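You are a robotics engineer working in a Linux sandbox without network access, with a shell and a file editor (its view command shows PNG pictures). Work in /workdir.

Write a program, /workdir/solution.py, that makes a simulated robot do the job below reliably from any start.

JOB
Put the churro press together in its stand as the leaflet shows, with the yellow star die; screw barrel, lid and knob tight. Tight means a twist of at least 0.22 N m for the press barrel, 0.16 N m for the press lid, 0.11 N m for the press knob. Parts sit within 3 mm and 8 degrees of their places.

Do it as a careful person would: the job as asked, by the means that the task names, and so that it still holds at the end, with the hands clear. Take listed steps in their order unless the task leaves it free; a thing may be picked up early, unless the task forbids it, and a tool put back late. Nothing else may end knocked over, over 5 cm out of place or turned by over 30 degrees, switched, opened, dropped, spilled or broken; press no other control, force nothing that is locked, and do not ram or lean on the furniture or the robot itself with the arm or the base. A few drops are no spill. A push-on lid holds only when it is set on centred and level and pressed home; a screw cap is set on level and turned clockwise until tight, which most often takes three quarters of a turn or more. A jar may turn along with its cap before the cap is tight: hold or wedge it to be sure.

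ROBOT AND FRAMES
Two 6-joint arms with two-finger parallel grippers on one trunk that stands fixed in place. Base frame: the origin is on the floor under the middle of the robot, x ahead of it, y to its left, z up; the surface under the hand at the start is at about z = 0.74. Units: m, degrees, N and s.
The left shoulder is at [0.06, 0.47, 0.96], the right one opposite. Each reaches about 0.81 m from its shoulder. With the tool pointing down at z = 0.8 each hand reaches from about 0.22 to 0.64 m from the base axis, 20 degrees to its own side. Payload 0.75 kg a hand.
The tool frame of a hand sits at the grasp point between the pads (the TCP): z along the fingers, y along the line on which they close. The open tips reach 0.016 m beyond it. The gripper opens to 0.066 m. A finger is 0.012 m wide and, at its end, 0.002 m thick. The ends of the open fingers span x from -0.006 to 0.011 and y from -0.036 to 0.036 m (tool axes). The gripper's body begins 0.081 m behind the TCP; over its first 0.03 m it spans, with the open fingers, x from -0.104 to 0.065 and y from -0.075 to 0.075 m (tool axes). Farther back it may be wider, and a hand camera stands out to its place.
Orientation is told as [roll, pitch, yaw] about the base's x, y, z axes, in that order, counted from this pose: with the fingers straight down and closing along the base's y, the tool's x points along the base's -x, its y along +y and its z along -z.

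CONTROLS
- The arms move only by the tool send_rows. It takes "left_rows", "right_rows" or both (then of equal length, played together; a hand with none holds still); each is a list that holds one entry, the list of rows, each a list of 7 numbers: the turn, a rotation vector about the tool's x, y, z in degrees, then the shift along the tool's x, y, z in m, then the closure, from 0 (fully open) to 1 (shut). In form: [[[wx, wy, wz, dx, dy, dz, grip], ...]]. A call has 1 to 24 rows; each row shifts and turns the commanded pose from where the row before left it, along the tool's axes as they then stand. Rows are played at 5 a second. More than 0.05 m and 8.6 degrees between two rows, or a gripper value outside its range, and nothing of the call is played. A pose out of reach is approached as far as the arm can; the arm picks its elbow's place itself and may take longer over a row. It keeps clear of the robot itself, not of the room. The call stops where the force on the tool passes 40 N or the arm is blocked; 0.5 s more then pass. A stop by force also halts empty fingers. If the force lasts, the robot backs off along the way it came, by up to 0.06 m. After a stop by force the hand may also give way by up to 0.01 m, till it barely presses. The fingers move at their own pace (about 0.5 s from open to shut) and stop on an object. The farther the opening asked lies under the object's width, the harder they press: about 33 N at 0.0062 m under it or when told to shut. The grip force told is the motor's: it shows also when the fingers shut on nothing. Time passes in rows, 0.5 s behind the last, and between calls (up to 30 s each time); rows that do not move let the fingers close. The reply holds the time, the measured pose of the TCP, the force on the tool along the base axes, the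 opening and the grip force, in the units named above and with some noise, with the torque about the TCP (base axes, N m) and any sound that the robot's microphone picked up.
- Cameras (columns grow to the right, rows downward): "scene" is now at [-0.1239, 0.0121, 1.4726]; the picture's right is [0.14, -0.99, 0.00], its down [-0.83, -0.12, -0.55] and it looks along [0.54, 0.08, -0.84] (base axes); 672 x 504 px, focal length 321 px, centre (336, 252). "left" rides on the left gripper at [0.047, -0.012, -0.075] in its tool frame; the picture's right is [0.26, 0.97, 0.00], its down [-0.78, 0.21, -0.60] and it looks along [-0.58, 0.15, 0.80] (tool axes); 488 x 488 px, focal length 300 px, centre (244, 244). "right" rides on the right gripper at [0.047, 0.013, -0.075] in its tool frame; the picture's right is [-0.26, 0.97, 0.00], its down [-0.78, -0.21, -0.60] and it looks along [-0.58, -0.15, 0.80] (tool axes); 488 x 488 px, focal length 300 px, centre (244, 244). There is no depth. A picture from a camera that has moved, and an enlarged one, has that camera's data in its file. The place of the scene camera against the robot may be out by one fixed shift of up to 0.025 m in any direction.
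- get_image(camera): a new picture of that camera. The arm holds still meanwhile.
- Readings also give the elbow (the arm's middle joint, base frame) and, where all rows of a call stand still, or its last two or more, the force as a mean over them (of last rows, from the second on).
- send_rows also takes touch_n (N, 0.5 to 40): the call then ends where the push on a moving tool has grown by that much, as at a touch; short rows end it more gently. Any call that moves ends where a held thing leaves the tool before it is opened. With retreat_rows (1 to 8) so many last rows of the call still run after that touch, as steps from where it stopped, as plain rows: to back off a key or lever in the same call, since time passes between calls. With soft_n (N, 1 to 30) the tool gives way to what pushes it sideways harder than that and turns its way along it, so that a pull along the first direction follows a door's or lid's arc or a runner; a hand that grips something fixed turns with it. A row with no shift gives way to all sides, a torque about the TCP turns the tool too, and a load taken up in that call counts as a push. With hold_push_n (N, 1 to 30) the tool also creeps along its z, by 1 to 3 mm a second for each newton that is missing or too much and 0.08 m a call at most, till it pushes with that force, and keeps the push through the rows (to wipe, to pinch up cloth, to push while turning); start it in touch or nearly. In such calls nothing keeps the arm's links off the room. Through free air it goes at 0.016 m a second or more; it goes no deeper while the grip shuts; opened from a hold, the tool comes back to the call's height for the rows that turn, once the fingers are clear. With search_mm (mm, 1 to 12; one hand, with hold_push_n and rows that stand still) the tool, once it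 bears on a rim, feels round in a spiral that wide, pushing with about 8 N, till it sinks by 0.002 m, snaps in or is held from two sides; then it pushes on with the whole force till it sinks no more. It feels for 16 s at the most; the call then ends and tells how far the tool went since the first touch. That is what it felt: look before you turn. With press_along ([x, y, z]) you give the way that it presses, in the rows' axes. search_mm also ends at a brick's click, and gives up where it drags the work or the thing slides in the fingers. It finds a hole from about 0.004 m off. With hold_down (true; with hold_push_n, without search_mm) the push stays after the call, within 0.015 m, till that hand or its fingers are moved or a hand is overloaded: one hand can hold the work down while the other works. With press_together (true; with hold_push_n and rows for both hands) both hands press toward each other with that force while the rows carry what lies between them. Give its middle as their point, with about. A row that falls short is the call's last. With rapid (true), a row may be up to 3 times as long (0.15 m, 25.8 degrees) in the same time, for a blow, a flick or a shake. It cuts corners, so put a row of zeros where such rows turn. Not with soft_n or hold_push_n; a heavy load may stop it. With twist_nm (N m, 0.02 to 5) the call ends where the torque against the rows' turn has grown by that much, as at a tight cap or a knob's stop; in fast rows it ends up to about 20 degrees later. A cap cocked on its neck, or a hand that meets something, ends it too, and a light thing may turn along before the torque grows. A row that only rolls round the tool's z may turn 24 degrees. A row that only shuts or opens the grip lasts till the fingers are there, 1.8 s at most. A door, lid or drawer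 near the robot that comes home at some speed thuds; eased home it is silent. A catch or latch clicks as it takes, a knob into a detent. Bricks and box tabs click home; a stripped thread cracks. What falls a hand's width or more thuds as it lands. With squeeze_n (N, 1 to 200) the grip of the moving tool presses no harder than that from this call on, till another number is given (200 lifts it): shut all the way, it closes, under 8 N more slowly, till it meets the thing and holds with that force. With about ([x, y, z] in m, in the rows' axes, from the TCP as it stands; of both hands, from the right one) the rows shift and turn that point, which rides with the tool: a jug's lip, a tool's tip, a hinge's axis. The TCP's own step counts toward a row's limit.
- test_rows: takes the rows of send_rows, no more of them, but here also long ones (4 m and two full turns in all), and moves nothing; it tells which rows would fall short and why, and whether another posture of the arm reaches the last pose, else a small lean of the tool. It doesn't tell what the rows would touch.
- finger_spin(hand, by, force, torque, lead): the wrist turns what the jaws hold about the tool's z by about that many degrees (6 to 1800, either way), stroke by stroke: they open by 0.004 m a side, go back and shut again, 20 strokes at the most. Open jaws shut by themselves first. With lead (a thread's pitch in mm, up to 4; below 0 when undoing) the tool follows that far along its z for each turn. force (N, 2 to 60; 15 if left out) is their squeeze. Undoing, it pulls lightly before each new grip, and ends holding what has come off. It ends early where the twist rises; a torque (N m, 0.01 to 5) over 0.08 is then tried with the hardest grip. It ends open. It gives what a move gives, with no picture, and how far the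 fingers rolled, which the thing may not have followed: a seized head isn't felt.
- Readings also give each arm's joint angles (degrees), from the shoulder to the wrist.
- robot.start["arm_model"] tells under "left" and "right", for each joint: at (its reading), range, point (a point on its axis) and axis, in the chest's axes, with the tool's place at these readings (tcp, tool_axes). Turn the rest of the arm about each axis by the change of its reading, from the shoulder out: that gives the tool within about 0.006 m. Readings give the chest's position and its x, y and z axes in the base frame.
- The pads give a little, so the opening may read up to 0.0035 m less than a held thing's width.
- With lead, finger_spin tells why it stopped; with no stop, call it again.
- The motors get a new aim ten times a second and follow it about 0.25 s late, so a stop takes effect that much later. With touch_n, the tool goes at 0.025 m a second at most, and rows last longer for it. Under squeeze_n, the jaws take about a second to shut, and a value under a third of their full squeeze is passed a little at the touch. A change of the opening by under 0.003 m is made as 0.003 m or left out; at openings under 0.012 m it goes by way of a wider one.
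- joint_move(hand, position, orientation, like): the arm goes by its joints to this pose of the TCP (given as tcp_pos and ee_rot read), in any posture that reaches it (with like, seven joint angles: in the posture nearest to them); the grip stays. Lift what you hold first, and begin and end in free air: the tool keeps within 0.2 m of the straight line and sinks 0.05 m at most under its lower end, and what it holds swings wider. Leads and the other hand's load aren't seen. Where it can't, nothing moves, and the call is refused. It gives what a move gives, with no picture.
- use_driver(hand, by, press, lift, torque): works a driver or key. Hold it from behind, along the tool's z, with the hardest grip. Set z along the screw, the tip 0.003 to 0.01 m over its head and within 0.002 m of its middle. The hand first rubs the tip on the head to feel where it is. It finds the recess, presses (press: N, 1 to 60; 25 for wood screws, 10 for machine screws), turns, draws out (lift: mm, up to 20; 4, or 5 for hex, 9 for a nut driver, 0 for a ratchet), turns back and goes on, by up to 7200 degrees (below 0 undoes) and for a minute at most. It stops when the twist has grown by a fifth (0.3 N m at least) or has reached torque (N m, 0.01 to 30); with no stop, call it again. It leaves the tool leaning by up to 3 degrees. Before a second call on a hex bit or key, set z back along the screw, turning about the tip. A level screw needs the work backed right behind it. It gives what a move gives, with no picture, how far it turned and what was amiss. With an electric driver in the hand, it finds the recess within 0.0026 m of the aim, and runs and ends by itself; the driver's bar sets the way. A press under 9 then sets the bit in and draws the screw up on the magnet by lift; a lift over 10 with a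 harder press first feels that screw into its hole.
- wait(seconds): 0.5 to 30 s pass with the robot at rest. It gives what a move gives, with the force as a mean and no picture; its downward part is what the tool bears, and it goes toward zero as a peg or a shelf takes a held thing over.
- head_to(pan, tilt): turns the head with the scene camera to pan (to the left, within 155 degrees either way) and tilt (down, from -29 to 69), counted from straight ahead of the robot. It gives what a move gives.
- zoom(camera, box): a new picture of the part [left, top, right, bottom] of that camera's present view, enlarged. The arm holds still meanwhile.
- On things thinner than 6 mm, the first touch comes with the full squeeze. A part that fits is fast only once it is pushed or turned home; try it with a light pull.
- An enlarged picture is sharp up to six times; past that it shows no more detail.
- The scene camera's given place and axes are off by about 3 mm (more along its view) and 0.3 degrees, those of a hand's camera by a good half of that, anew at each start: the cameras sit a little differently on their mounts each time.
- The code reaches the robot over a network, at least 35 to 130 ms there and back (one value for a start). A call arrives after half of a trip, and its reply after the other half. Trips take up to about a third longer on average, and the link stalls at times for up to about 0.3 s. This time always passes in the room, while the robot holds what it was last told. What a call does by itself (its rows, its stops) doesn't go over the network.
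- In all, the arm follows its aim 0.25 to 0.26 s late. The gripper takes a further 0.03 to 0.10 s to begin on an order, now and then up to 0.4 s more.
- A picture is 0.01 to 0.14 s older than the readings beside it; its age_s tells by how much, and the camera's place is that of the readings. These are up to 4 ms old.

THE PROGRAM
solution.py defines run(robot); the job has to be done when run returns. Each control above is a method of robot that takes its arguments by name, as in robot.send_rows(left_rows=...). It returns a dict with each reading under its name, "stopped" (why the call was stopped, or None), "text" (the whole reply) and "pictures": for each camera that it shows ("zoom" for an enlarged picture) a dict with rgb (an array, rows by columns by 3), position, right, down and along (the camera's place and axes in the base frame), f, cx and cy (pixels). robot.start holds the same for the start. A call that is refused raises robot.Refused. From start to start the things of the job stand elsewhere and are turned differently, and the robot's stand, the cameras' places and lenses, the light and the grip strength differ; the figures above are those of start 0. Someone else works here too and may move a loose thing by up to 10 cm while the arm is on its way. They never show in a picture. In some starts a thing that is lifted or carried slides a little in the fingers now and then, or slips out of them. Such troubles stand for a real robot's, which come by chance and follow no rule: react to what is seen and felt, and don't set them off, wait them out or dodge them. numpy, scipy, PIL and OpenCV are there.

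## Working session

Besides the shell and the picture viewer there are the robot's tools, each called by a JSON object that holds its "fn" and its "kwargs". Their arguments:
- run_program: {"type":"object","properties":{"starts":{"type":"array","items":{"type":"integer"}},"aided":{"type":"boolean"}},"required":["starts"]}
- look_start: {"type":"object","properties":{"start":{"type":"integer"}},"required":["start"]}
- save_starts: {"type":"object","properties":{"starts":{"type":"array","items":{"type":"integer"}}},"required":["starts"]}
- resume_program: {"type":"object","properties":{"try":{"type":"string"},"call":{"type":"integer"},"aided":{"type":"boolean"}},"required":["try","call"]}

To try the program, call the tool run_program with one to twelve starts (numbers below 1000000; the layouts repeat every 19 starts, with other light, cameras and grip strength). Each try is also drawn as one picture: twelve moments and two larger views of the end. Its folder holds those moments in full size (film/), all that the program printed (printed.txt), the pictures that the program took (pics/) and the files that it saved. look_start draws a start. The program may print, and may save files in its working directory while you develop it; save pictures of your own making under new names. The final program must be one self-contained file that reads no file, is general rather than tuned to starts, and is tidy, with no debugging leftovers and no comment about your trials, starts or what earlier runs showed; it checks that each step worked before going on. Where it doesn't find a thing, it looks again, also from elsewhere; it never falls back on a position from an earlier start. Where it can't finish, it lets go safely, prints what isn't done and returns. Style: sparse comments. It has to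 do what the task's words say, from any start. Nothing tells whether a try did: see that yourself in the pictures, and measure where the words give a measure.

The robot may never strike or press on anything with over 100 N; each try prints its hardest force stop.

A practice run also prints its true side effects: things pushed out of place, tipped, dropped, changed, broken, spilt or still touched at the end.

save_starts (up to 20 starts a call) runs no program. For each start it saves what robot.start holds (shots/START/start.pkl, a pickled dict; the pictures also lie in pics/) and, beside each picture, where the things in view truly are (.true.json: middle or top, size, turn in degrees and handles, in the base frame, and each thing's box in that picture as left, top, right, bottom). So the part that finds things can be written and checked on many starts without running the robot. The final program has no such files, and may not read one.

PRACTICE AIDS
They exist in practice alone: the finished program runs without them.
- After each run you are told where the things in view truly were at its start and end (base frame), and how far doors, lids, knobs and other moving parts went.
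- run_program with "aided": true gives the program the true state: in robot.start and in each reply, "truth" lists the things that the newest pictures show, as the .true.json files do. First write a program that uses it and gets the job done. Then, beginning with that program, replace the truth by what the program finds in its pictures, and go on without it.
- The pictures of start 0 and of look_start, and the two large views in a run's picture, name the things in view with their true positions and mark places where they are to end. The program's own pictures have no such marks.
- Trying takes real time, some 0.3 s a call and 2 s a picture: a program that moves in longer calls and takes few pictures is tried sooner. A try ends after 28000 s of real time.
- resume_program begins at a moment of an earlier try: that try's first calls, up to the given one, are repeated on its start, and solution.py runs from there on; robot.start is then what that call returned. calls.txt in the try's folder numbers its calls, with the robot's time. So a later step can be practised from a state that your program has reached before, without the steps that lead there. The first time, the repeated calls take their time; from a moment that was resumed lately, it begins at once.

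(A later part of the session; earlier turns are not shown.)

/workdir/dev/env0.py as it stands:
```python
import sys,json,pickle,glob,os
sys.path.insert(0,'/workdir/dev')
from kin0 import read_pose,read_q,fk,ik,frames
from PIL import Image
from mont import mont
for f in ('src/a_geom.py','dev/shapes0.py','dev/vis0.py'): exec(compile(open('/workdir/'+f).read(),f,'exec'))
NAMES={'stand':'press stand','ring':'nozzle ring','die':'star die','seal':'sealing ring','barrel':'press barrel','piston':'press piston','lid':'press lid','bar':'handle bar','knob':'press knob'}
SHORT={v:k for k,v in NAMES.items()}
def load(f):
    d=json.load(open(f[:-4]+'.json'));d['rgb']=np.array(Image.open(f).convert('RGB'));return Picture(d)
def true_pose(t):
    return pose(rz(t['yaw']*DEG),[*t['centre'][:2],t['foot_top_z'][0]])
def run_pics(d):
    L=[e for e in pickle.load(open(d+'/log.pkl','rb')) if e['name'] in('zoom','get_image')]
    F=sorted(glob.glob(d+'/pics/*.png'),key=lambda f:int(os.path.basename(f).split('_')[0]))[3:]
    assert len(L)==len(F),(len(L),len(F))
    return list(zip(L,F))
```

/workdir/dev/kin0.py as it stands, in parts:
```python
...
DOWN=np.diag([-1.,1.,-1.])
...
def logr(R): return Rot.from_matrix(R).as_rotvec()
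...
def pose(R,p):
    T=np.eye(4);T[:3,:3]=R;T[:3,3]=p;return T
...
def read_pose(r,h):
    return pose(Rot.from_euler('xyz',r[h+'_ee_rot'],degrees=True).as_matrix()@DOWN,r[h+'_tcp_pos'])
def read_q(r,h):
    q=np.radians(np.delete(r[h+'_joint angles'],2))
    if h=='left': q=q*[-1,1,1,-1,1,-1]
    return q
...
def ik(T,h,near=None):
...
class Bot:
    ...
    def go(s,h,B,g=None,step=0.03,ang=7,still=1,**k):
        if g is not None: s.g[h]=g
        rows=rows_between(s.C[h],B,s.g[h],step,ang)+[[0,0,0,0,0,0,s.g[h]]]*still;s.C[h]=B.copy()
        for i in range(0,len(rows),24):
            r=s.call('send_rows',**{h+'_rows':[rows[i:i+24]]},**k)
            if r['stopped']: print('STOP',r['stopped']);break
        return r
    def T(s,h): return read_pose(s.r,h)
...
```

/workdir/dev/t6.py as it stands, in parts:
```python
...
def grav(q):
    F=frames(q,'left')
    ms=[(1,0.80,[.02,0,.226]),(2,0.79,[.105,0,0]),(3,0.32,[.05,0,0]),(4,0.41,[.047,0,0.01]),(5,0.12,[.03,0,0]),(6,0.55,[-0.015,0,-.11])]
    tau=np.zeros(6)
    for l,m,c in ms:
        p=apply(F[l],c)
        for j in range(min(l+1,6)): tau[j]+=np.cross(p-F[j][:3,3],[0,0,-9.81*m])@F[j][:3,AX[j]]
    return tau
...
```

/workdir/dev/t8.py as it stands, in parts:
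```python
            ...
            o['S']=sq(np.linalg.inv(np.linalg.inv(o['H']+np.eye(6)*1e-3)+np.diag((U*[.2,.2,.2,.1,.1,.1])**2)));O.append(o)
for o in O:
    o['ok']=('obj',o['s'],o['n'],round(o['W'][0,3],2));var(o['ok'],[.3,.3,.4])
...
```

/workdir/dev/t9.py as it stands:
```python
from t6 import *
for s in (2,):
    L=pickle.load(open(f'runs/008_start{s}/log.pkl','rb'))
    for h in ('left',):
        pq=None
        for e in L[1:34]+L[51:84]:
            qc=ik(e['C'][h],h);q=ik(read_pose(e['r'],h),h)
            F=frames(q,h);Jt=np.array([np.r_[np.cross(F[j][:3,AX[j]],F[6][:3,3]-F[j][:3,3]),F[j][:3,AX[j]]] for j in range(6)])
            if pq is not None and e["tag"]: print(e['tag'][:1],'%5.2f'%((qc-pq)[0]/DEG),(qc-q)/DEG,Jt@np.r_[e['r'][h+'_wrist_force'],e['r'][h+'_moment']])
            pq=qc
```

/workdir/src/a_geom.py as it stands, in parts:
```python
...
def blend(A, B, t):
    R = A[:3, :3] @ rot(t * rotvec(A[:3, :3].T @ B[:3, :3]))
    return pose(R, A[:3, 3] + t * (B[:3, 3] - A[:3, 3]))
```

```bash
cd /workdir; sed -i 's/007_/008_/; s/in (1,)/in (2,)/; s/L\[1:62\]/L[1:34]+L[51:84]/' dev/t9.py; python3 dev/t9.py
```

```text
s  1.60 [ 0.27  0.65  0.27  0.67 -0.05  0.04] [-0.04 -2.75 -2.29 -0.14 -0.35 -0.07]
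s  0.05 [ 0.11  0.68  0.2   0.72  0.05 -0.11] [ 0.03 -2.48 -1.83 -0.07 -0.09 -0.05]
s  0.05 [ 0.15  0.64  0.12  0.76  0.22 -0.07] [-0.25 -2.53 -2.17 -0.2  -0.3  -0.05]
s  0.05 [ 0.16  0.72  0.03  0.81  0.29 -0.06] [-0.46 -2.47 -1.94 -0.37 -0.14 -0.1 ]
s  0.05 [ 0.05  0.57  0.11  0.76  0.3  -0.13] [-0.35 -2.1  -1.24 -0.22  0.07 -0.07]
s  0.05 [ 0.09  0.62  0.14  0.81  0.27 -0.09] [-0.34 -2.43 -2.25 -0.24 -0.44 -0.04]
s  0.05 [ 0.14  0.56  0.19  0.64  0.22 -0.07] [ 0.22 -2.53 -1.88 -0.03 -0.13 -0.04]
s  0.15 [ 0.12  0.37  0.26  0.58  0.1  -0.03] [-0.01 -1.86 -1.21 -0.09  0.01 -0.02]
s  0.15 [0.12 0.54 0.27 0.73 0.07 0.08] [-0.15 -2.46 -2.36 -0.19 -0.5  -0.08]
s  0.15 [0.09 0.59 0.31 0.67 0.03 0.12] [-0.19 -2.54 -1.97 -0.19 -0.14 -0.08]
s  0.15 [ 0.14  0.71  0.17  0.58  0.11 -0.25] [-0.04 -2.61 -1.96 -0.08 -0.13 -0.03]
s  0.15 [-0.04  0.52  0.17  0.72 -0.04 -0.42] [-0.17  0.26  2.7  -0.17  1.75 -0.05]
s  0.50 [-0.02  0.43  0.42  0.66 -0.08 -0.1 ] [-0.55 -2.45 -2.1  -0.28 -0.29 -0.08]
s  0.50 [ 0.11  0.5   0.16  0.78  0.04 -0.2 ] [ 0.03 -2.45 -1.88 -0.08 -0.1  -0.04]
s  0.50 [ 0.23  0.6   0.29  0.59 -0.05  0.19] [-0.39 -2.61 -1.88 -0.21 -0.06 -0.08]
s  0.00 [ 0.23  0.6   0.29  0.59 -0.05  0.19] [ 0.09 -2.31 -1.57 -0.04  0.04 -0.04]
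s -3.20 [-0.15 -1.7  -0.3   0.3   0.23 -0.37] [ 0.65  3.79  1.88  0.37 -0.46  0.08]
s -0.05 [-0.18 -1.82 -0.01  0.25  0.02 -0.4 ] [-0.08  3.44  2.17  0.09 -0.11  0.05]
s -0.05 [-0.15 -1.84 -0.04  0.2   0.01 -0.38] [ 0.39  3.21  1.16  0.28 -0.78  0.09]
s -0.05 [-0.16 -1.82 -0.12  0.16  0.02 -0.38] [ 0.05  3.51  1.59  0.1  -0.6   0.05]
s -0.05 [-0.07 -1.83 -0.07  0.11 -0.07 -0.3 ] [-0.11  4.03  2.39  0.07 -0.2   0.05]
s -0.05 [-0.12 -1.62 -0.12  0.38  0.03 -0.15] [ 0.22  1.74 -1.06  0.21 -1.46  0.05]
s -0.05 [-0.16 -1.48 -0.19  0.32  0.11 -0.18] [ 0.27  1.9  -1.48  0.24 -1.93  0.04]
s -0.15 [-0.2  -1.53 -0.36  0.18  0.27 -0.13] [ 0.51  2.43  0.02  0.34 -1.3   0.05]
s -0.15 [-0.21 -1.7  -0.26  0.67  0.13 -0.23] [ 0.17  3.57  2.    0.19 -0.29 -0.  ]
s -0.15 [-0.28 -1.71 -0.29  0.52  0.12 -0.3 ] [ 0.75  3.8   2.32  0.45 -0.16  0.07]
s -0.15 [-0.22 -1.88  0.11  0.37 -0.27 -0.44] [ 0.6   3.78  1.98  0.34 -0.4   0.03]
s -0.15 [-0.28 -1.71  0.04  0.51 -0.1  -0.48] [ 0.35  1.67 -1.83  0.24 -2.02  0.03]
s -0.50 [-0.22 -1.69 -0.38  0.21  0.21 -0.48] [ 0.43  4.    2.24  0.31 -0.31  0.05]
s -0.50 [-0.22 -1.42 -0.42  0.31  0.05 -0.12] [-0.2   3.64  2.32  0.08 -0.07  0.04]
s -0.50 [-0.11 -1.58 -0.23  0.39  0.07 -0.15] [-0.38  3.38  0.6  -0.02 -1.31  0.02]
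s  0.00 [-0.15 -1.57 -0.25  0.49  0.09 -0.12] [-0.21  2.89  0.32  0.07 -1.31  0.03]
s  1.60 [ 0.    0.83  0.05  0.57  0.43 -0.18] [-0.41 -1.7  -1.71 -0.32  0.07 -0.07]
s  0.05 [-0.04  0.78 -0.09  0.63  0.57 -0.22] [-0.18 -1.43 -1.32 -0.25  0.13 -0.08]
s  0.05 [ 0.    0.84 -0.24  0.68  0.7  -0.17] [-0.36 -1.82 -1.98 -0.27 -0.03 -0.05]
s  0.05 [-0.06  0.9  -0.19  0.73  0.66 -0.24] [-0.21 -1.57 -1.91 -0.25 -0.24 -0.08]
s  0.05 [-0.19  0.75 -0.11  0.8   0.58 -0.47] [-0.45 -1.09 -0.14 -0.23  0.39 -0.01]
s  0.05 [-0.14  0.8  -0.06  0.85  0.53 -0.42] [-0.1  -0.93 -0.   -0.02  0.42  0.01]
s  0.05 [-0.09  0.85 -0.01  0.9   0.48 -0.37] [-0.22 -0.94 -0.1  -0.09  0.31 -0.02]
s  0.15 [ 0.01  0.73  0.06  0.61  0.25 -0.54] [ 0.07 -1.41 -1.28 -0.    0.19  0.01]
s  0.15 [ 0.02  0.84  0.17  0.75  0.28 -0.42] [-0.08 -1.73 -2.01 -0.15 -0.14 -0.07]
s  0.15 [-0.21  0.81  0.04  0.91  0.29 -0.66] [-0.35 -1.87 -2.12 -0.19 -0.1  -0.04]
s  0.15 [0.03 0.74 0.19 0.25 0.2  0.12] [ 0.45 -1.67 -1.41  0.17  0.14 -0.03]
s  0.15 [ 0.18  0.58  0.32  0.42 -0.01 -0.15] [-0.17 -1.59 -1.67 -0.07 -0.05 -0.01]
s  0.50 [ 0.05  0.54  0.42  0.67  0.04 -0.32] [-0.1  -0.91 -0.43 -0.15  0.08 -0.05]
s  0.50 [ 0.2   0.69  0.4   0.79 -0.08 -0.35] [-0.36 -1.77 -1.89 -0.36 -0.02 -0.11]
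s  0.50 [ 0.    0.6   0.37  0.9   0.04 -0.2 ] [-0.3  -1.75 -1.8  -0.2   0.   -0.06]
s  0.00 [ 0.    0.6   0.37  0.9   0.04 -0.2 ] [-0.28 -1.68 -1.5  -0.21  0.19 -0.06]
s -3.20 [-0.23 -0.67 -0.43  0.35  0.38 -0.25] [ 0.33  2.33  2.06  0.21 -0.16  0.04]
s -0.05 [-0.18 -0.7  -0.42  0.3   0.35 -0.3 ] [ 0.2   1.88  1.69  0.19 -0.02  0.07]
s -0.05 [-0.12 -0.73 -0.4   0.26  0.31 -0.24] [ 0.26  2.01  0.76  0.23 -0.46  0.05]
s -0.05 [-0.15 -0.78 -0.36  0.2   0.37 -0.27] [0.21 2.53 2.54 0.24 0.1  0.11]
s -0.05 [-0.21 -0.9  -0.35  0.16  0.32 -0.33] [ 0.05  2.36  1.19  0.15 -0.7   0.07]
s -0.05 [-0.26 -0.95 -0.4   0.11  0.37 -0.38] [ 0.33  2.13  0.7   0.35 -0.95  0.1 ]
s -0.05 [-0.27 -0.72 -0.51  0.38  0.44 -0.46] [0.23 2.15 1.51 0.15 0.01 0.03]
s -0.15 [-0.32 -0.92 -0.39  0.25  0.27 -0.52] [ 0.3   2.77  2.27  0.19 -0.25  0.03]
s -0.15 [-0.46 -0.8  -0.57  0.42  0.41 -0.72] [-0.07  2.77  2.04  0.08 -0.32  0.04]
s -0.15 [-0.41 -0.96 -0.44  0.27  0.29 -0.77] [ 0.43  2.4   1.3   0.36 -0.73  0.07]
s -0.15 [-0.39 -0.93 -0.54  0.57  0.47 -0.57] [ 0.1   2.74  2.07  0.21 -0.34  0.04]
s -0.15 [-0.33 -1.08 -0.44  0.42  0.38 -0.52] [ 0.05  2.62  1.71  0.24 -0.52  0.12]
s -0.50 [-0.56 -1.09 -0.61  0.66  0.55 -0.91] [ 0.22  2.33  1.58  0.26 -0.5   0.06]
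s -0.50 [-0.29 -1.1  -0.39  0.39  0.5  -0.34] [-0.21  2.58  1.61  0.05 -0.53  0.05]
s -0.50 [-0.4  -0.92 -0.57  0.25  0.46 -0.61] [ 0.47  2.73  1.95  0.47 -0.42  0.07]
s  0.00 [-0.4  -0.92 -0.57  0.25  0.46 -0.61] [ 0.38  2.52  1.84  0.4  -0.4   0.09]
```

```bash
cd /workdir; cat > dev/t9.py <<'EOF'
from t6 import *
L=pickle.load(open(f'runs/008_start2/log.pkl','rb'))
for h,LL in (('left',L[51:67]),('right',L[51:84])):
    for e in LL:
        qc=ik(e['C'][h],h);T=read_pose(e['r'],h);q=ik(T,h)
        print(e['r']['clock'],qc/DEG,read_q(e['r'],h)/DEG,(q-read_q(e['r'],h))/DEG)
EOF
python3 dev/t9.py
```

```text
68.6 [-42.51   1.09 118.71  -0.    60.2   -8.13] [-42.3   1.6 119.   -0.3  59.8  -7.9] [-0.04 -0.01  0.01  0.01 -0.04  0.01]
69.8 [-40.91   2.69 120.31   1.6   58.6   -6.53] [-40.9   1.9 120.2   1.   58.2  -6.3] [-0.01 -0.03  0.06  0.03 -0.03 -0.06]
71.0 [-40.86   2.74 120.36   1.65  58.55  -6.48] [-40.8   2.  120.4   1.   58.   -6.2] [-0.02 -0.04  0.06  0.02 -0.02 -0.06]
72.3 [-40.81   2.79 120.41   1.7   58.5   -6.43] [-40.8   2.  120.6   1.   57.9  -6.2] [-0.01 -0.05  0.05  0.02 -0.11 -0.06]
73.5 [-40.76   2.84 120.46   1.75  58.45  -6.38] [-40.7   2.  120.6   1.   57.9  -6.1] [-0.   -0.05  0.05  0.02 -0.11 -0.05]
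74.7 [-40.71   2.89 120.51   1.8   58.4   -6.33] [-40.5   2.2 120.6   1.   57.9  -5.9] [-0.02 -0.05  0.03  0.   -0.09  0.04]
75.9 [-40.66   2.94 120.56   1.85  58.35  -6.28] [-40.5   2.2 120.6   1.   57.9  -5.9] [-0.02 -0.05  0.03  0.   -0.09  0.04]
77.2 [-40.61   2.99 120.61   1.9   58.3   -6.23] [-40.5   2.2 120.6   1.   57.9  -5.9] [-0.02 -0.05  0.03  0.   -0.09  0.04]
78.4 [-40.46   3.14 120.76   2.05  58.15  -6.08] [-40.5   2.5 120.6   1.5  58.   -5.5] [ 0.03 -0.09  0.11 -0.06 -0.1  -0.04]
79.6 [-40.31   3.29 120.91   2.2   58.    -5.93] [-40.4   2.5 120.7   1.5  57.8  -5.5] [ 0.07 -0.04  0.04 -0.05 -0.08 -0.01]
80.8 [-40.16   3.44 121.06   2.35  57.85  -5.78] [-40.    2.6 120.9   1.5  57.7  -5.2] [ 0.04  0.03  0.12 -0.06 -0.15  0.07]
82.0 [-40.01   3.59 121.21   2.5   57.7   -5.63] [-40.    2.8 121.    2.2  57.6  -5.7] [-0.04  0.05  0.02  0.05 -0.1  -0.05]
83.3 [-39.86   3.74 121.36   2.65  57.55  -5.48] [-40.    3.2 121.    2.2  57.6  -5.2] [-0.04 -0.04  0.05  0.03 -0.05 -0.14]
84.5 [-39.36   4.24 121.86   3.15  57.05  -4.98] [-39.4   3.7 121.4   2.5  57.   -4.7] [-0.01  0.01  0.04 -0.02  0.    0.03]
85.7 [-38.86   4.74 122.36   3.65  56.55  -4.48] [-39.1   4.  122.    2.9  56.6  -4.1] [ 0.04  0.05 -0.03 -0.04  0.02 -0.03]
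87.0 [-38.36   5.24 122.86   4.15  56.05  -3.98] [-38.4   4.6 122.5   3.3  56.   -3.8] [ 0.04  0.04 -0.01 -0.05  0.    0.02]
68.6 [ 42.51  -4.68 108.99   0.    75.69   8.13] [ 42.5  -3.3 107.9  -0.2  76.2   8.3] [ 0.05  0.    0.02 -0.   -0.09  0.1 ]
69.8 [ 44.11  -3.08 110.59   1.6   74.09   9.73] [ 44.3  -3.3 109.8   0.8  75.   10.2] [ 0.02  0.01  0.   -0.01 -0.13  0.01]
71.0 [ 44.16  -3.03 110.64   1.65  74.04   9.78] [ 44.4  -3.3 110.    1.1  74.7  10.3] [-0.    0.03 -0.07  0.   -0.03  0.  ]
72.3 [ 44.21  -2.98 110.69   1.7   73.99   9.83] [ 44.4  -3.3 110.1   1.1  74.7  10.2] [-0.03 -0.01  0.12  0.02 -0.18  0.07]
73.5 [ 44.26  -2.93 110.74   1.75  73.94   9.88] [ 44.4  -3.3 110.1   1.1  74.7  10.2] [-0.03 -0.01  0.12  0.02 -0.18  0.07]
74.7 [ 44.31  -2.88 110.79   1.8   73.89   9.93] [ 44.4  -3.3 110.1   1.4  74.5  10.3] [ 0.01 -0.01  0.08 -0.07  0.02  0.06]
75.9 [ 44.36  -2.83 110.84   1.85  73.84   9.98] [ 44.4  -3.3 110.1   1.4  74.4  10.3] [-0.02 -0.02  0.09  0.01  0.01 -0.  ]
77.2 [ 44.41  -2.78 110.89   1.9   73.79  10.03] [ 44.4  -3.3 110.4   1.4  74.2  10.3] [-0.05 -0.02  0.05  0.01 -0.05 -0.04]
78.4 [ 44.56  -2.63 111.04   2.05  73.64  10.18] [ 44.6  -3.3 110.6   1.7  74.   10.3] [ 0.03 -0.01  0.08 -0.06 -0.04  0.07]
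79.6 [ 44.71  -2.48 111.19   2.2   73.49  10.33] [ 44.6  -3.3 110.9   1.7  73.8  10.3] [ 0.04 -0.    0.02 -0.06 -0.08  0.08]
80.8 [ 44.86  -2.33 111.34   2.35  73.34  10.48] [ 44.9  -2.8 110.9   1.9  73.8  10.5] [-0.07 -0.03  0.04  0.05 -0.13 -0.02]
82.0 [ 45.01  -2.18 111.49   2.5   73.19  10.63] [ 45.   -2.7 110.9   1.9  73.8  10.6] [-0.06 -0.05  0.01  0.08 -0.09 -0.01]
83.3 [ 45.16  -2.03 111.64   2.65  73.04  10.78] [ 45.3  -2.7 111.1   1.9  73.6  10.9] [ 0.02 -0.03 -0.01  0.01  0.02  0.08]
84.5 [ 45.66  -1.53 112.14   3.15  72.54  11.28] [ 45.6  -2.  111.7   2.6  73.   11.3] [-0.   -0.04 -0.    0.02 -0.01  0.02]
85.7 [ 46.16  -1.03 112.64   3.65  72.04  11.78] [ 46.1  -1.6 112.4   3.3  72.4  12.1] [-0.02 -0.04 -0.02 -0.07 -0.03 -0.01]
87.0 [ 46.66  -0.53 113.14   4.15  71.54  12.28] [ 46.7  -1.1 112.6   3.6  72.2  12.4] [-0.02 -0.05  0.07 -0.09 -0.08  0.08]
88.2 [ 46.66  -0.53 113.14   4.15  71.54  12.28] [ 46.7  -1.1 112.6   3.6  72.2  12.4] [-0.02 -0.05  0.07 -0.09 -0.08  0.08]
89.4 [ 43.46  -3.73 109.94   0.95  74.74   9.08] [ 43.7  -2.7 110.4   0.6  74.5   9.5] [ 0.06  0.03  0.01  0.01 -0.01  0.09]
90.6 [ 43.41  -3.78 109.89   0.9   74.79   9.03] [ 43.6  -2.8 110.3   0.6  74.7   9.4] [ 0.06 -0.02  0.02 -0.01 -0.06  0.1 ]
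91.8 [ 43.36  -3.83 109.84   0.85  74.84   8.98] [ 43.6  -2.9 110.2   0.6  74.9   9.4] [0.04 0.03 0.   0.   0.   0.07]
93.1 [ 43.31  -3.88 109.79   0.8   74.89   8.93] [ 43.5  -2.9 110.    0.6  75.1   9.2] [ 0.08  0.03  0.04 -0.02 -0.13  0.12]
94.3 [ 43.26  -3.93 109.74   0.75  74.94   8.88] [ 43.5  -2.9 110.    0.6  75.2   9.2] [ 0.04 -0.03 -0.05 -0.01  0.02  0.08]
95.5 [ 43.21  -3.98 109.69   0.7   74.99   8.83] [ 43.3  -3.  109.9   0.6  75.3   9. ] [ 0.05  0.05 -0.01 -0.01 -0.    0.09]
96.8 [ 43.16  -4.03 109.64   0.65  75.04   8.78] [ 43.3  -3.2 109.9   0.5  75.3   9. ] [-0.04 -0.    0.08  0.03 -0.13  0.02]
98.0 [ 43.01  -4.18 109.49   0.5   75.19   8.63] [ 43.1  -3.3 109.7   0.5  75.4   8.8] [ 0.03  0.01 -0.01  0.01  0.04  0.1 ]
99.2 [ 42.86  -4.33 109.34   0.35  75.34   8.48] [ 43.1  -3.5 109.6   0.1  75.6   8.8] [-0.06  0.04  0.01 -0.03 -0.04  0.02]
100.4 [ 42.71  -4.48 109.19   0.2   75.49   8.33] [ 43.   -3.5 109.4   0.1  75.6   8.7] [ 0.04  0.01  0.12 -0.07 -0.12  0.13]
101.6 [ 42.56  -4.63 109.04   0.05  75.64   8.18] [ 42.8  -3.6 109.3   0.   75.7   8.5] [ 0.02  0.01  0.01  0.01 -0.01  0.11]
102.8 [ 42.41  -4.78 108.89  -0.1   75.79   8.03] [ 42.6  -3.8 109.3   0.   75.9   8.3] [-0.01 -0.09  0.02 -0.02 -0.11  0.09]
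104.0 [ 41.91  -5.28 108.39  -0.6   76.29   7.53] [ 42.4  -4.4 108.8  -0.9  76.5   8.3] [-0.03  0.04  0.01 -0.   -0.02  0.08]
105.3 [ 41.41  -5.78 107.89  -1.1   76.79   7.03] [ 41.8  -5.  108.3  -1.3  77.    7.3] [-0.    0.02  0.04 -0.01 -0.09 -0.  ]
106.5 [ 40.91  -6.28 107.39  -1.6   77.29   6.53] [ 41.3  -5.7 108.   -1.6  77.3   6.8] [-0.03  0.   -0.04  0.    0.02  0.02]
107.7 [ 40.91  -6.28 107.39  -1.6   77.29   6.53] [ 41.3  -5.7 108.   -1.6  77.3   6.8] [-0.03  0.   -0.04  0.    0.02  0.02]
```

```bash
cd /workdir; cat dev/kin0.py > solution.py; cat >> solution.py <<'EOF'
def run(robot):
    b=Bot(robot);h='left'
    b.go(h,pose(DOWN,[0.50,0.47,1.0]),still=2)
    def sh(d,n,**k):
        out=[]
        for i in range(n):
            B=b.C[h].copy();B[:3,3]+=np.array(d)*1e-3;b.go(h,B,**k);T=b.T(h)
            out.append(np.r_[(T-B)[:3,3]*1000,np.degrees(logr(T[:3,:3]@B[:3,:3].T)),b.r['clock']])
        print(d,k)
        for r in np.array(out).T: print('  ',' '.join('%5.1f'%v for v in r))
    sh([0,0,-30],1)
    sh([0,0,-0.01],10)
    sh([0,0,-0.1],14)
    sh([0,0,-0.5],20)
    sh([0,0,-3],14)
    sh([0,0,-3],10,step=0.0004)
    sh([0,-0.3,0],20)
    sh([0,-3,0],10)
    print('.'*1500)
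EOF
```

```text
(no output)
```

{"fn": "run_program", "kwargs": {"starts": [2], "aided": true}}

```text
start 2: the program ran to its end; ended at 120 s after 100 calls; force stops 0; side effects: none; picture: runs/009_start2/film.png
truly, at the start (base frame, m): press stand middle [0.484, -0.013, 0.765], turned -95.0 degrees; nozzle ring middle [0.475, 0.133, 0.758], turned 82.0 degrees; star die middle [0.311, 0.27, 0.749], turned 45.0 degrees; sealing ring middle [0.483, 0.28, 0.756], turned -90.0 degrees; press piston middle [0.53, -0.418, 0.838], turned 57.0 degrees; handle bar middle [0.388, -0.21, 0.754], turned -90.0 degrees; press barrel middle [0.445, -0.16, 0.811], turned -32.0 degrees; press lid middle [0.421, -0.437, 0.751], turned 103.0 degrees; press knob middle [0.327, -0.32, 0.753], turned 85.0 degrees; flat die middle [0.393, 0.15, 0.758], turned -90.0 degrees; barrel tray middle [0.438, -0.25, 0.749], turned -90.0 degrees; nozzle tray middle [0.438, 0.23, 0.749], turned -90.0 degrees; round die middle [0.393, 0.31, 0.758], turned -90.0 degrees
truly, at the end (base frame, m): press stand middle [0.484, -0.013, 0.765], turned -95.0 degrees; nozzle ring middle [0.475, 0.133, 0.758], turned 82.0 degrees; star die middle [0.311, 0.27, 0.749], turned 45.0 degrees; sealing ring middle [0.483, 0.28, 0.756], turned -90.0 degrees; press piston middle [0.53, -0.418, 0.838], turned 57.0 degrees; handle bar middle [0.388, -0.21, 0.754], turned -90.0 degrees; press barrel middle [0.445, -0.16, 0.811], turned -32.0 degrees; press lid middle [0.421, -0.437, 0.751], turned 103.0 degrees; press knob middle [0.327, -0.32, 0.753], turned 85.0 degrees; round die middle [0.393, 0.31, 0.758], turned -90.0 degrees; yellow t-shirt middle [0.691, 0.468, 0.777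], its own corners (two of the hem, then the upper outer ends) [[0.688, 0.472, 0.769], [0.697, 0.463, 0.746], [0.712, 0.537, 0.746], [0.702, 0.388, 0.766]], the middle of its top edge [0.753, 0.472, 0.75], 21% lying open; white wash basket middle [0.698, 0.475, 0.78], turned 0.0 degrees; nozzle tray middle [0.438, 0.23, 0.749], turned -90.0 degrees; flat die middle [0.393, 0.15, 0.758], turned -90.0 degrees; barrel tray middle [0.438, -0.25, 0.749], turned -90.0 degrees
1.0  -1.0  -0.9  -0.9  -0.9  -0.9  -0.9  -0.9  -1.1
    -1.0  -1.0  -1.0  -1.0  -1.0  -1.0  -1.0  -1.0  -1.0  -1.0  -1.0  -1.0  -1.0  -1.0  -1.0  -1.0  -1.0  -1.0  -1.0  -1.0
    -0.1  -0.1  -0.1   0.0   0.0   0.0   0.0   0.0   0.0   0.0   0.1   0.1   0.1   0.1   0.1   0.1   0.1   0.1   0.1   0.1
    -0.1  -0.1  -0.1  -0.2  -0.2  -0.2  -0.2  -0.2  -0.2  -0.2  -0.2  -0.2  -0.2  -0.2  -0.2  -0.2  -0.2  -0.2  -0.2  -0.2
    90.0  91.0  92.0  93.1  94.1  95.1  96.1  97.2  98.2  99.2 100.2 101.2 102.2 103.2 104.3 105.4 106.4 107.4 108.4 109.5
[0, -3, 0] {}
    -0.2  -0.4  -0.5  -0.5  -0.7  -0.9  -1.0  -1.2  -1.6  -1.8
    -1.5  -0.7  -1.3  -1.2  -0.8  -1.2  -1.7  -1.9  -0.6  -0.9
    -1.5  -1.6  -1.8  -1.6  -1.6  -1.7  -1.6  -2.2  -2.1  -2.0
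    -1.0  -1.0  -1.0  -1.0  -1.0  -1.0  -1.0  -1.0  -1.0  -1.0
     0.1   0.1   0.1   0.1   0.1   0.1   0.1   0.2   0.2   0.2
    -0.3  -0.3  -0.3  -0.2  -0.2  -0.3  -0.3  -0.2  -0.2  -0.2
   110.5 111.5 112.5 113.5 114.5 115.5 116.6 117.6 118.6 119.6
............................................................................................................................................................................................................................................................................................................................................................................................................................................................................................................................................................................................................................................................................................................................................................................................................................................................................................................................................................................................................................................................................................................................................................................................................................................................................................................................................................................................................................................................................................................................................................
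```

```bash
cd /workdir; head -n -1 runs/009_start2/printed.txt
```

```text
[0, 0, -30] {}
    -0.3
    -1.2
     3.2
    -1.0
    -0.1
    -0.2
     5.4
[0, 0, -0.01] {}
    -0.3  -0.3  -0.3  -0.3  -0.3  -0.3  -0.3  -0.3  -0.3  -0.3
    -1.2  -1.2  -1.2  -1.2  -1.2  -1.2  -1.2  -1.2  -1.2  -1.2
     3.1   3.1   3.1   3.1   3.1   3.2   3.2   3.2   3.2   3.2
    -1.0  -1.0  -1.0  -1.0  -1.0  -1.0  -1.0  -1.0  -1.0  -1.0
    -0.1  -0.1  -0.1  -0.1  -0.1  -0.1  -0.1  -0.1  -0.1  -0.1
    -0.2  -0.2  -0.2  -0.2  -0.2  -0.2  -0.2  -0.2  -0.2  -0.2
     6.4   7.5   8.5   9.5  10.5  11.5  12.6  13.6  14.6  15.6
[0, 0, -0.1] {}
    -0.8  -0.8  -0.8  -0.8  -0.8  -0.8  -0.8  -0.8  -0.3  -0.3  -0.3  -0.3  -0.3   0.1
    -1.3  -1.1  -1.1  -1.1  -1.1  -1.1  -1.1  -1.1  -1.1  -1.1  -1.1  -1.1  -1.1  -1.1
     2.1   2.2   2.2   2.3   2.4   2.5   2.6   2.7   1.1   1.2   1.3   1.4   1.5   1.3
    -1.0  -1.0  -1.0  -1.0  -1.0  -1.0  -1.0  -1.0  -1.0  -1.0  -1.0  -1.0  -1.0  -1.0
     0.0   0.0   0.0   0.0   0.0   0.0   0.0   0.0   0.1   0.1   0.1   0.1   0.1   0.0
    -0.2  -0.2  -0.2  -0.2  -0.2  -0.2  -0.2  -0.2  -0.2  -0.2  -0.2  -0.2  -0.2  -0.2
    16.6  17.6  18.8  19.8  20.8  21.8  22.8  23.9  24.9  25.9  26.9  27.9  29.0  30.0
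[0, 0, -0.5] {}
     0.1   0.1  -0.7  -0.5  -0.5  -0.5  -0.3  -0.3   0.0  -0.9  -0.9  -0.8  -0.4  -0.8  -0.8  -0.3  -0.8  -0.5  -0.8  -0.8
    -1.1  -1.1  -1.0  -1.0  -1.0  -1.0  -1.1  -1.1  -1.0  -1.2  -1.2  -1.2  -1.2  -1.2  -1.2  -1.2  -1.2  -1.0  -1.0  -1.0
     1.8   2.3   0.9   1.2   1.7   2.2   2.1   2.6   2.6   1.6   2.1   2.6   2.6   2.0   2.4   2.5   1.7   1.9   1.9   2.4
    -1.0  -1.0  -1.0  -1.0  -1.0  -1.0  -1.0  -1.0  -1.0  -1.0  -1.0  -1.0  -1.0  -1.0  -1.0  -1.0  -1.0  -1.0  -1.0  -1.0
     0.0   0.0   0.1   0.0   0.0   0.0  -0.1  -0.1  -0.1   0.0   0.0   0.0  -0.1   0.0   0.0  -0.1  -0.1  -0.1   0.0   0.0
    -0.2  -0.2  -0.2  -0.2  -0.2  -0.2  -0.2  -0.2  -0.2  -0.2  -0.2  -0.2  -0.2  -0.2  -0.2  -0.2  -0.2  -0.2  -0.2  -0.2
    31.0  32.0  33.1  34.1  35.1  36.1  37.1  38.2  39.2  40.2  41.2  42.2  43.3  44.3  45.3  46.3  47.4  48.4  49.4  50.4
[0, 0, -3] {}
    -0.1  -0.5  -0.3  -0.4   0.0  -0.5   0.0   0.5   0.3   0.6   0.2   0.1   0.6  -0.3
    -1.1  -1.2  -1.2  -1.1  -1.2  -1.1  -1.1  -1.0  -1.2  -1.1  -1.1  -1.1  -1.2  -1.2
     2.6   2.1   2.5   1.7   2.3   2.3   2.2   2.1   2.3   2.8   2.4   2.8   2.4   1.9
    -1.0  -1.0  -1.0  -1.0  -1.0  -1.0  -1.0  -1.0  -1.0  -1.0  -1.0  -1.0  -1.0  -1.0
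    -0.1   0.0  -0.1   0.0  -0.1  -0.1  -0.1  -0.1  -0.1  -0.1   0.0  -0.1   0.0  -0.1
    -0.2  -0.2  -0.2  -0.2  -0.2  -0.2  -0.2  -0.2  -0.1  -0.1  -0.1  -0.1  -0.1  -0.1
    51.5  52.5  53.5  54.5  55.5  56.5  57.6  58.6  59.6  60.7  61.7  62.7  63.7  64.7
[0, 0, -3] {'step': 0.0004}
     0.5   0.6   0.7   0.5  -0.3  -0.3  -0.4   0.4   0.0   0.8
    -1.2  -1.2  -1.2  -1.4  -1.4  -1.6  -2.0  -2.1  -1.9  -1.9
     2.5   2.4   1.7   1.6   1.3   0.6   0.3   0.1  -0.0   0.8
    -1.0  -1.0  -1.0  -1.0  -1.0  -1.0  -1.0  -1.0  -1.0  -1.0
    -0.1  -0.1  -0.1  -0.1  -0.1   0.0   0.0  -0.1  -0.1  -0.1
    -0.1  -0.1  -0.1  -0.1  -0.1  -0.1  -0.1  -0.1  -0.1  -0.1
    67.2  69.6  72.0  74.4  76.9  79.3  81.7  84.1  86.6  89.0
[0, -0.3, 0] {}
     0.8   0.9   0.9   0.0   0.0  -0.1  -0.1  -0.1  -0.1  -0.1  -0.2  -0.2  -0.2  -0.2  -0.2  -0.2  -0.2  -0.2  -0.2  -0.1
    -1.6  -1.6  -1.3  -1.4  -1.1  -0.8  -0.5  -0.2  -0.9  -0.6  -1.1  -0.8  -0.5  -1.5  -1.4  -1.1  -0.8  -0.5  -0.2  -1.2
     0.8  -0.0  -0.0  -0.9  -0.9  -0.9  -0.9  -0.9  -1.0  -1.0  -1.0  -1.0  -1.0  -0.9  -0.9  -0.9  -0.9  -0.9  -0.9  -1.1
    -1.0  -1.0  -1.0  -1.0  -1.0  -1.0  -1.0  -1.0  -1.0  -1.0  -1.0  -1.0  -1.0  -1.0  -1.0  -1.0  -1.0  -1.0  -1.0  -1.0
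    -0.1  -0.1  -0.1   0.0   0.0   0.0   0.0   0.0   0.0   0.0   0.1   0.1   0.1   0.1   0.1   0.1   0.1   0.1   0.1   0.1
    -0.1  -0.1  -0.1  -0.2  -0.2  -0.2  -0.2  -0.2  -0.2  -0.2  -0.2  -0.2  -0.2  -0.2  -0.2  -0.2  -0.2  -0.2  -0.2  -0.2
    90.0  91.0  92.0  93.1  94.1  95.1  96.1  97.2  98.2  99.2 100.2 101.2 102.2 103.2 104.3 105.4 106.4 107.4 108.4 109.5
[0, -3, 0] {}
    -0.2  -0.4  -0.5  -0.5  -0.7  -0.9  -1.0  -1.2  -1.6  -1.8
    -1.5  -0.7  -1.3  -1.2  -0.8  -1.2  -1.7  -1.9  -0.6  -0.9
    -1.5  -1.6  -1.8  -1.6  -1.6  -1.7  -1.6  -2.2  -2.1  -2.0
    -1.0  -1.0  -1.0  -1.0  -1.0  -1.0  -1.0  -1.0  -1.0  -1.0
     0.1   0.1   0.1   0.1   0.1   0.1   0.1   0.2   0.2   0.2
    -0.3  -0.3  -0.3  -0.2  -0.2  -0.3  -0.3  -0.2  -0.2  -0.2
   110.5 111.5 112.5 113.5 114.5 115.5 116.6 117.6 118.6 119.6
```

```bash
cd /workdir; sed "s/^for o in O:\$/for o in O:\n    if o['h']!='scene': o['q']=ik(o['told']@inv(MM_[o['h']]),o['h'])/" dev/t8.py > dev/t8b.py; python3 dev/t8b.py 2 0.001 .001 v | grep -E "cost|stand|ring|lid|tau|dirn|^link"; cat > dev/t9.py <<'EOF'
from t6 import *
for s in (1,2,4,13,14,18):
  L=pickle.load(open(f'runs/005_start{s}/log.pkl','rb'))
  R=[]
  for h in SIDE:
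    pq=None
    for e in L:
        if e['name']=='zoom' and e['k']['camera']==h and e['tag']:
            C=e['C'][h];qc=ik(C,h);q=ik(read_pose(e['r'],h),h)
            if pq is not None:
                qb=ik(blend(pq,C,.85),h)
                if qb is not None: R.append((qc-qb,(qc-q)/DEG,grav(q)))
            pq=C
  R=np.array(R);o=''
  for j in range(6):
    k=abs(R[:,0,j])>1.5*DEG;sg=np.sign(R[k,0,j]);t=R[k,2,j];A=np.c_[sg,t] if j else sg[:,None]
    if j==1: A=np.c_[sg,t,sg*abs(t)]
    x=np.linalg.lstsq(A,R[k,1,j],rcond=None)[0];o+=f' J{j+1} {x} ±{(R[k,1,j]-A@x).std():.2f}'
  print(s,o)
print(R[:,2].mean(0),R[:,2].std(0),R[:,1].mean(0))
EOF
python3 dev/t9.py
```

```text
cost 1237.4386398252295 169.87612330124867 logdet 2160.0526994430193
('shape', 'stand') [-0.084, -0.333] [0.04, 0.18]
('shape', 'ring') [-0.029, -0.131] [0.04, 0.18]
('shape', 'lid') [1.472, -0.354] [0.05, 0.19]
tau [0.0, -0.001, -0.003, -0.012, -0.001, 0.009] [0.5, 0.0, 0.01, 0.04, 0.03, 0.5]
stau [0.0, 0.0, -0.0, 0.004, -0.005, -0.008] [0.0, 0.0, 0.0, 0.01, 0.01, 0.04]
dirn [0.002, -0.001, 0.001, -0.004, 0.001, 0.006] [0.0, 0.0, 0.0, 0.0, 0.0, 0.01]
link [-0.154, -0.075, -0.0] [0.08, 0.14, 0.01]
link mean [-0. -0. -0.] sd [0. 0. 0.]
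stand 0 106 [0.15 0.16 0.15 0.06 0.05 0.06] [0.3  0.34 0.31 0.47 0.6  0.62]
stand 1 6 [0.13 0.16 0.25 0.06 0.06 0.04] [0.19 0.31 0.29 0.34 0.33 0.3 ]
ring 0 72 [0.15 0.13 0.19 0.07 0.08 0.05] [0.3  0.29 0.41 0.56 0.66 0.69]
ring 1 6 [0.83 1.2  1.63 0.13 0.07 0.12] [0.35 0.31 0.58 0.88 0.21 0.25]
lid 0 34 [0.15 0.12 0.19 0.07 0.07 0.  ] [0.   0.18 0.36 0.45 0.7  0.6 ]
lid 1 6 [2.16 2.61 3.7  0.2  0.21 0.  ] [0.   0.64 0.63 1.61 0.32 0.27]
1  J1 [0.14] ±0.29 J2 [ 0.54 -0.02  0.05] ±0.29 J3 [ 0.45 -0.08] ±0.32 J4 [0.23 2.07] ±0.55 J5 [0.25 0.4 ] ±0.36 J6 [ 0.19 -3.83] ±0.54
2  J1 [0.18] ±0.26 J2 [ 0.55 -0.03  0.04] ±0.27 J3 [ 0.41 -0.07] ±0.33 J4 [-0.04  2.25] ±0.42 J5 [0.23 1.01] ±0.33 J6 [ 0.17 -1.58] ±0.48
4  J1 [0.13] ±0.28 J2 [ 0.63 -0.06  0.05] ±0.29 J3 [ 0.42 -0.03] ±0.33 J4 [0.07 1.14] ±0.92 J5 [0.27 0.59] ±0.28 J6 [0.07 6.32] ±0.83
13  J1 [0.16] ±0.25 J2 [ 0.35 -0.07  0.08] ±0.24 J3 [ 0.47 -0.01] ±0.33 J4 [0.08 1.16] ±0.37 J5 [0.28 0.29] ±0.25 J6 [ 0.16 -2.56] ±0.43
14  J1 [0.17] ±0.20 J2 [ 0.29 -0.07  0.08] ±0.25 J3 [0.33 0.03] ±0.41 J4 [0.22 1.87] ±0.47 J5 [ 0.14 -0.46] ±0.35 J6 [0.15 4.87] ±0.45
18  J1 [0.07] ±0.23 J2 [ 0.57 -0.02  0.04] ±0.27 J3 [ 0.37 -0.03] ±0.27 J4 [0.06 0.83] ±0.67 J5 [ 0.25 -0.27] ±0.26 J6 [0.06 1.49] ±0.58
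[ 0.    7.57  4.31 -0.    0.13  0.  ] [0.   2.45 0.5  0.12 0.15 0.01] [ 0.   -0.04 -0.18  0.28 -0.04 -0.19]
```

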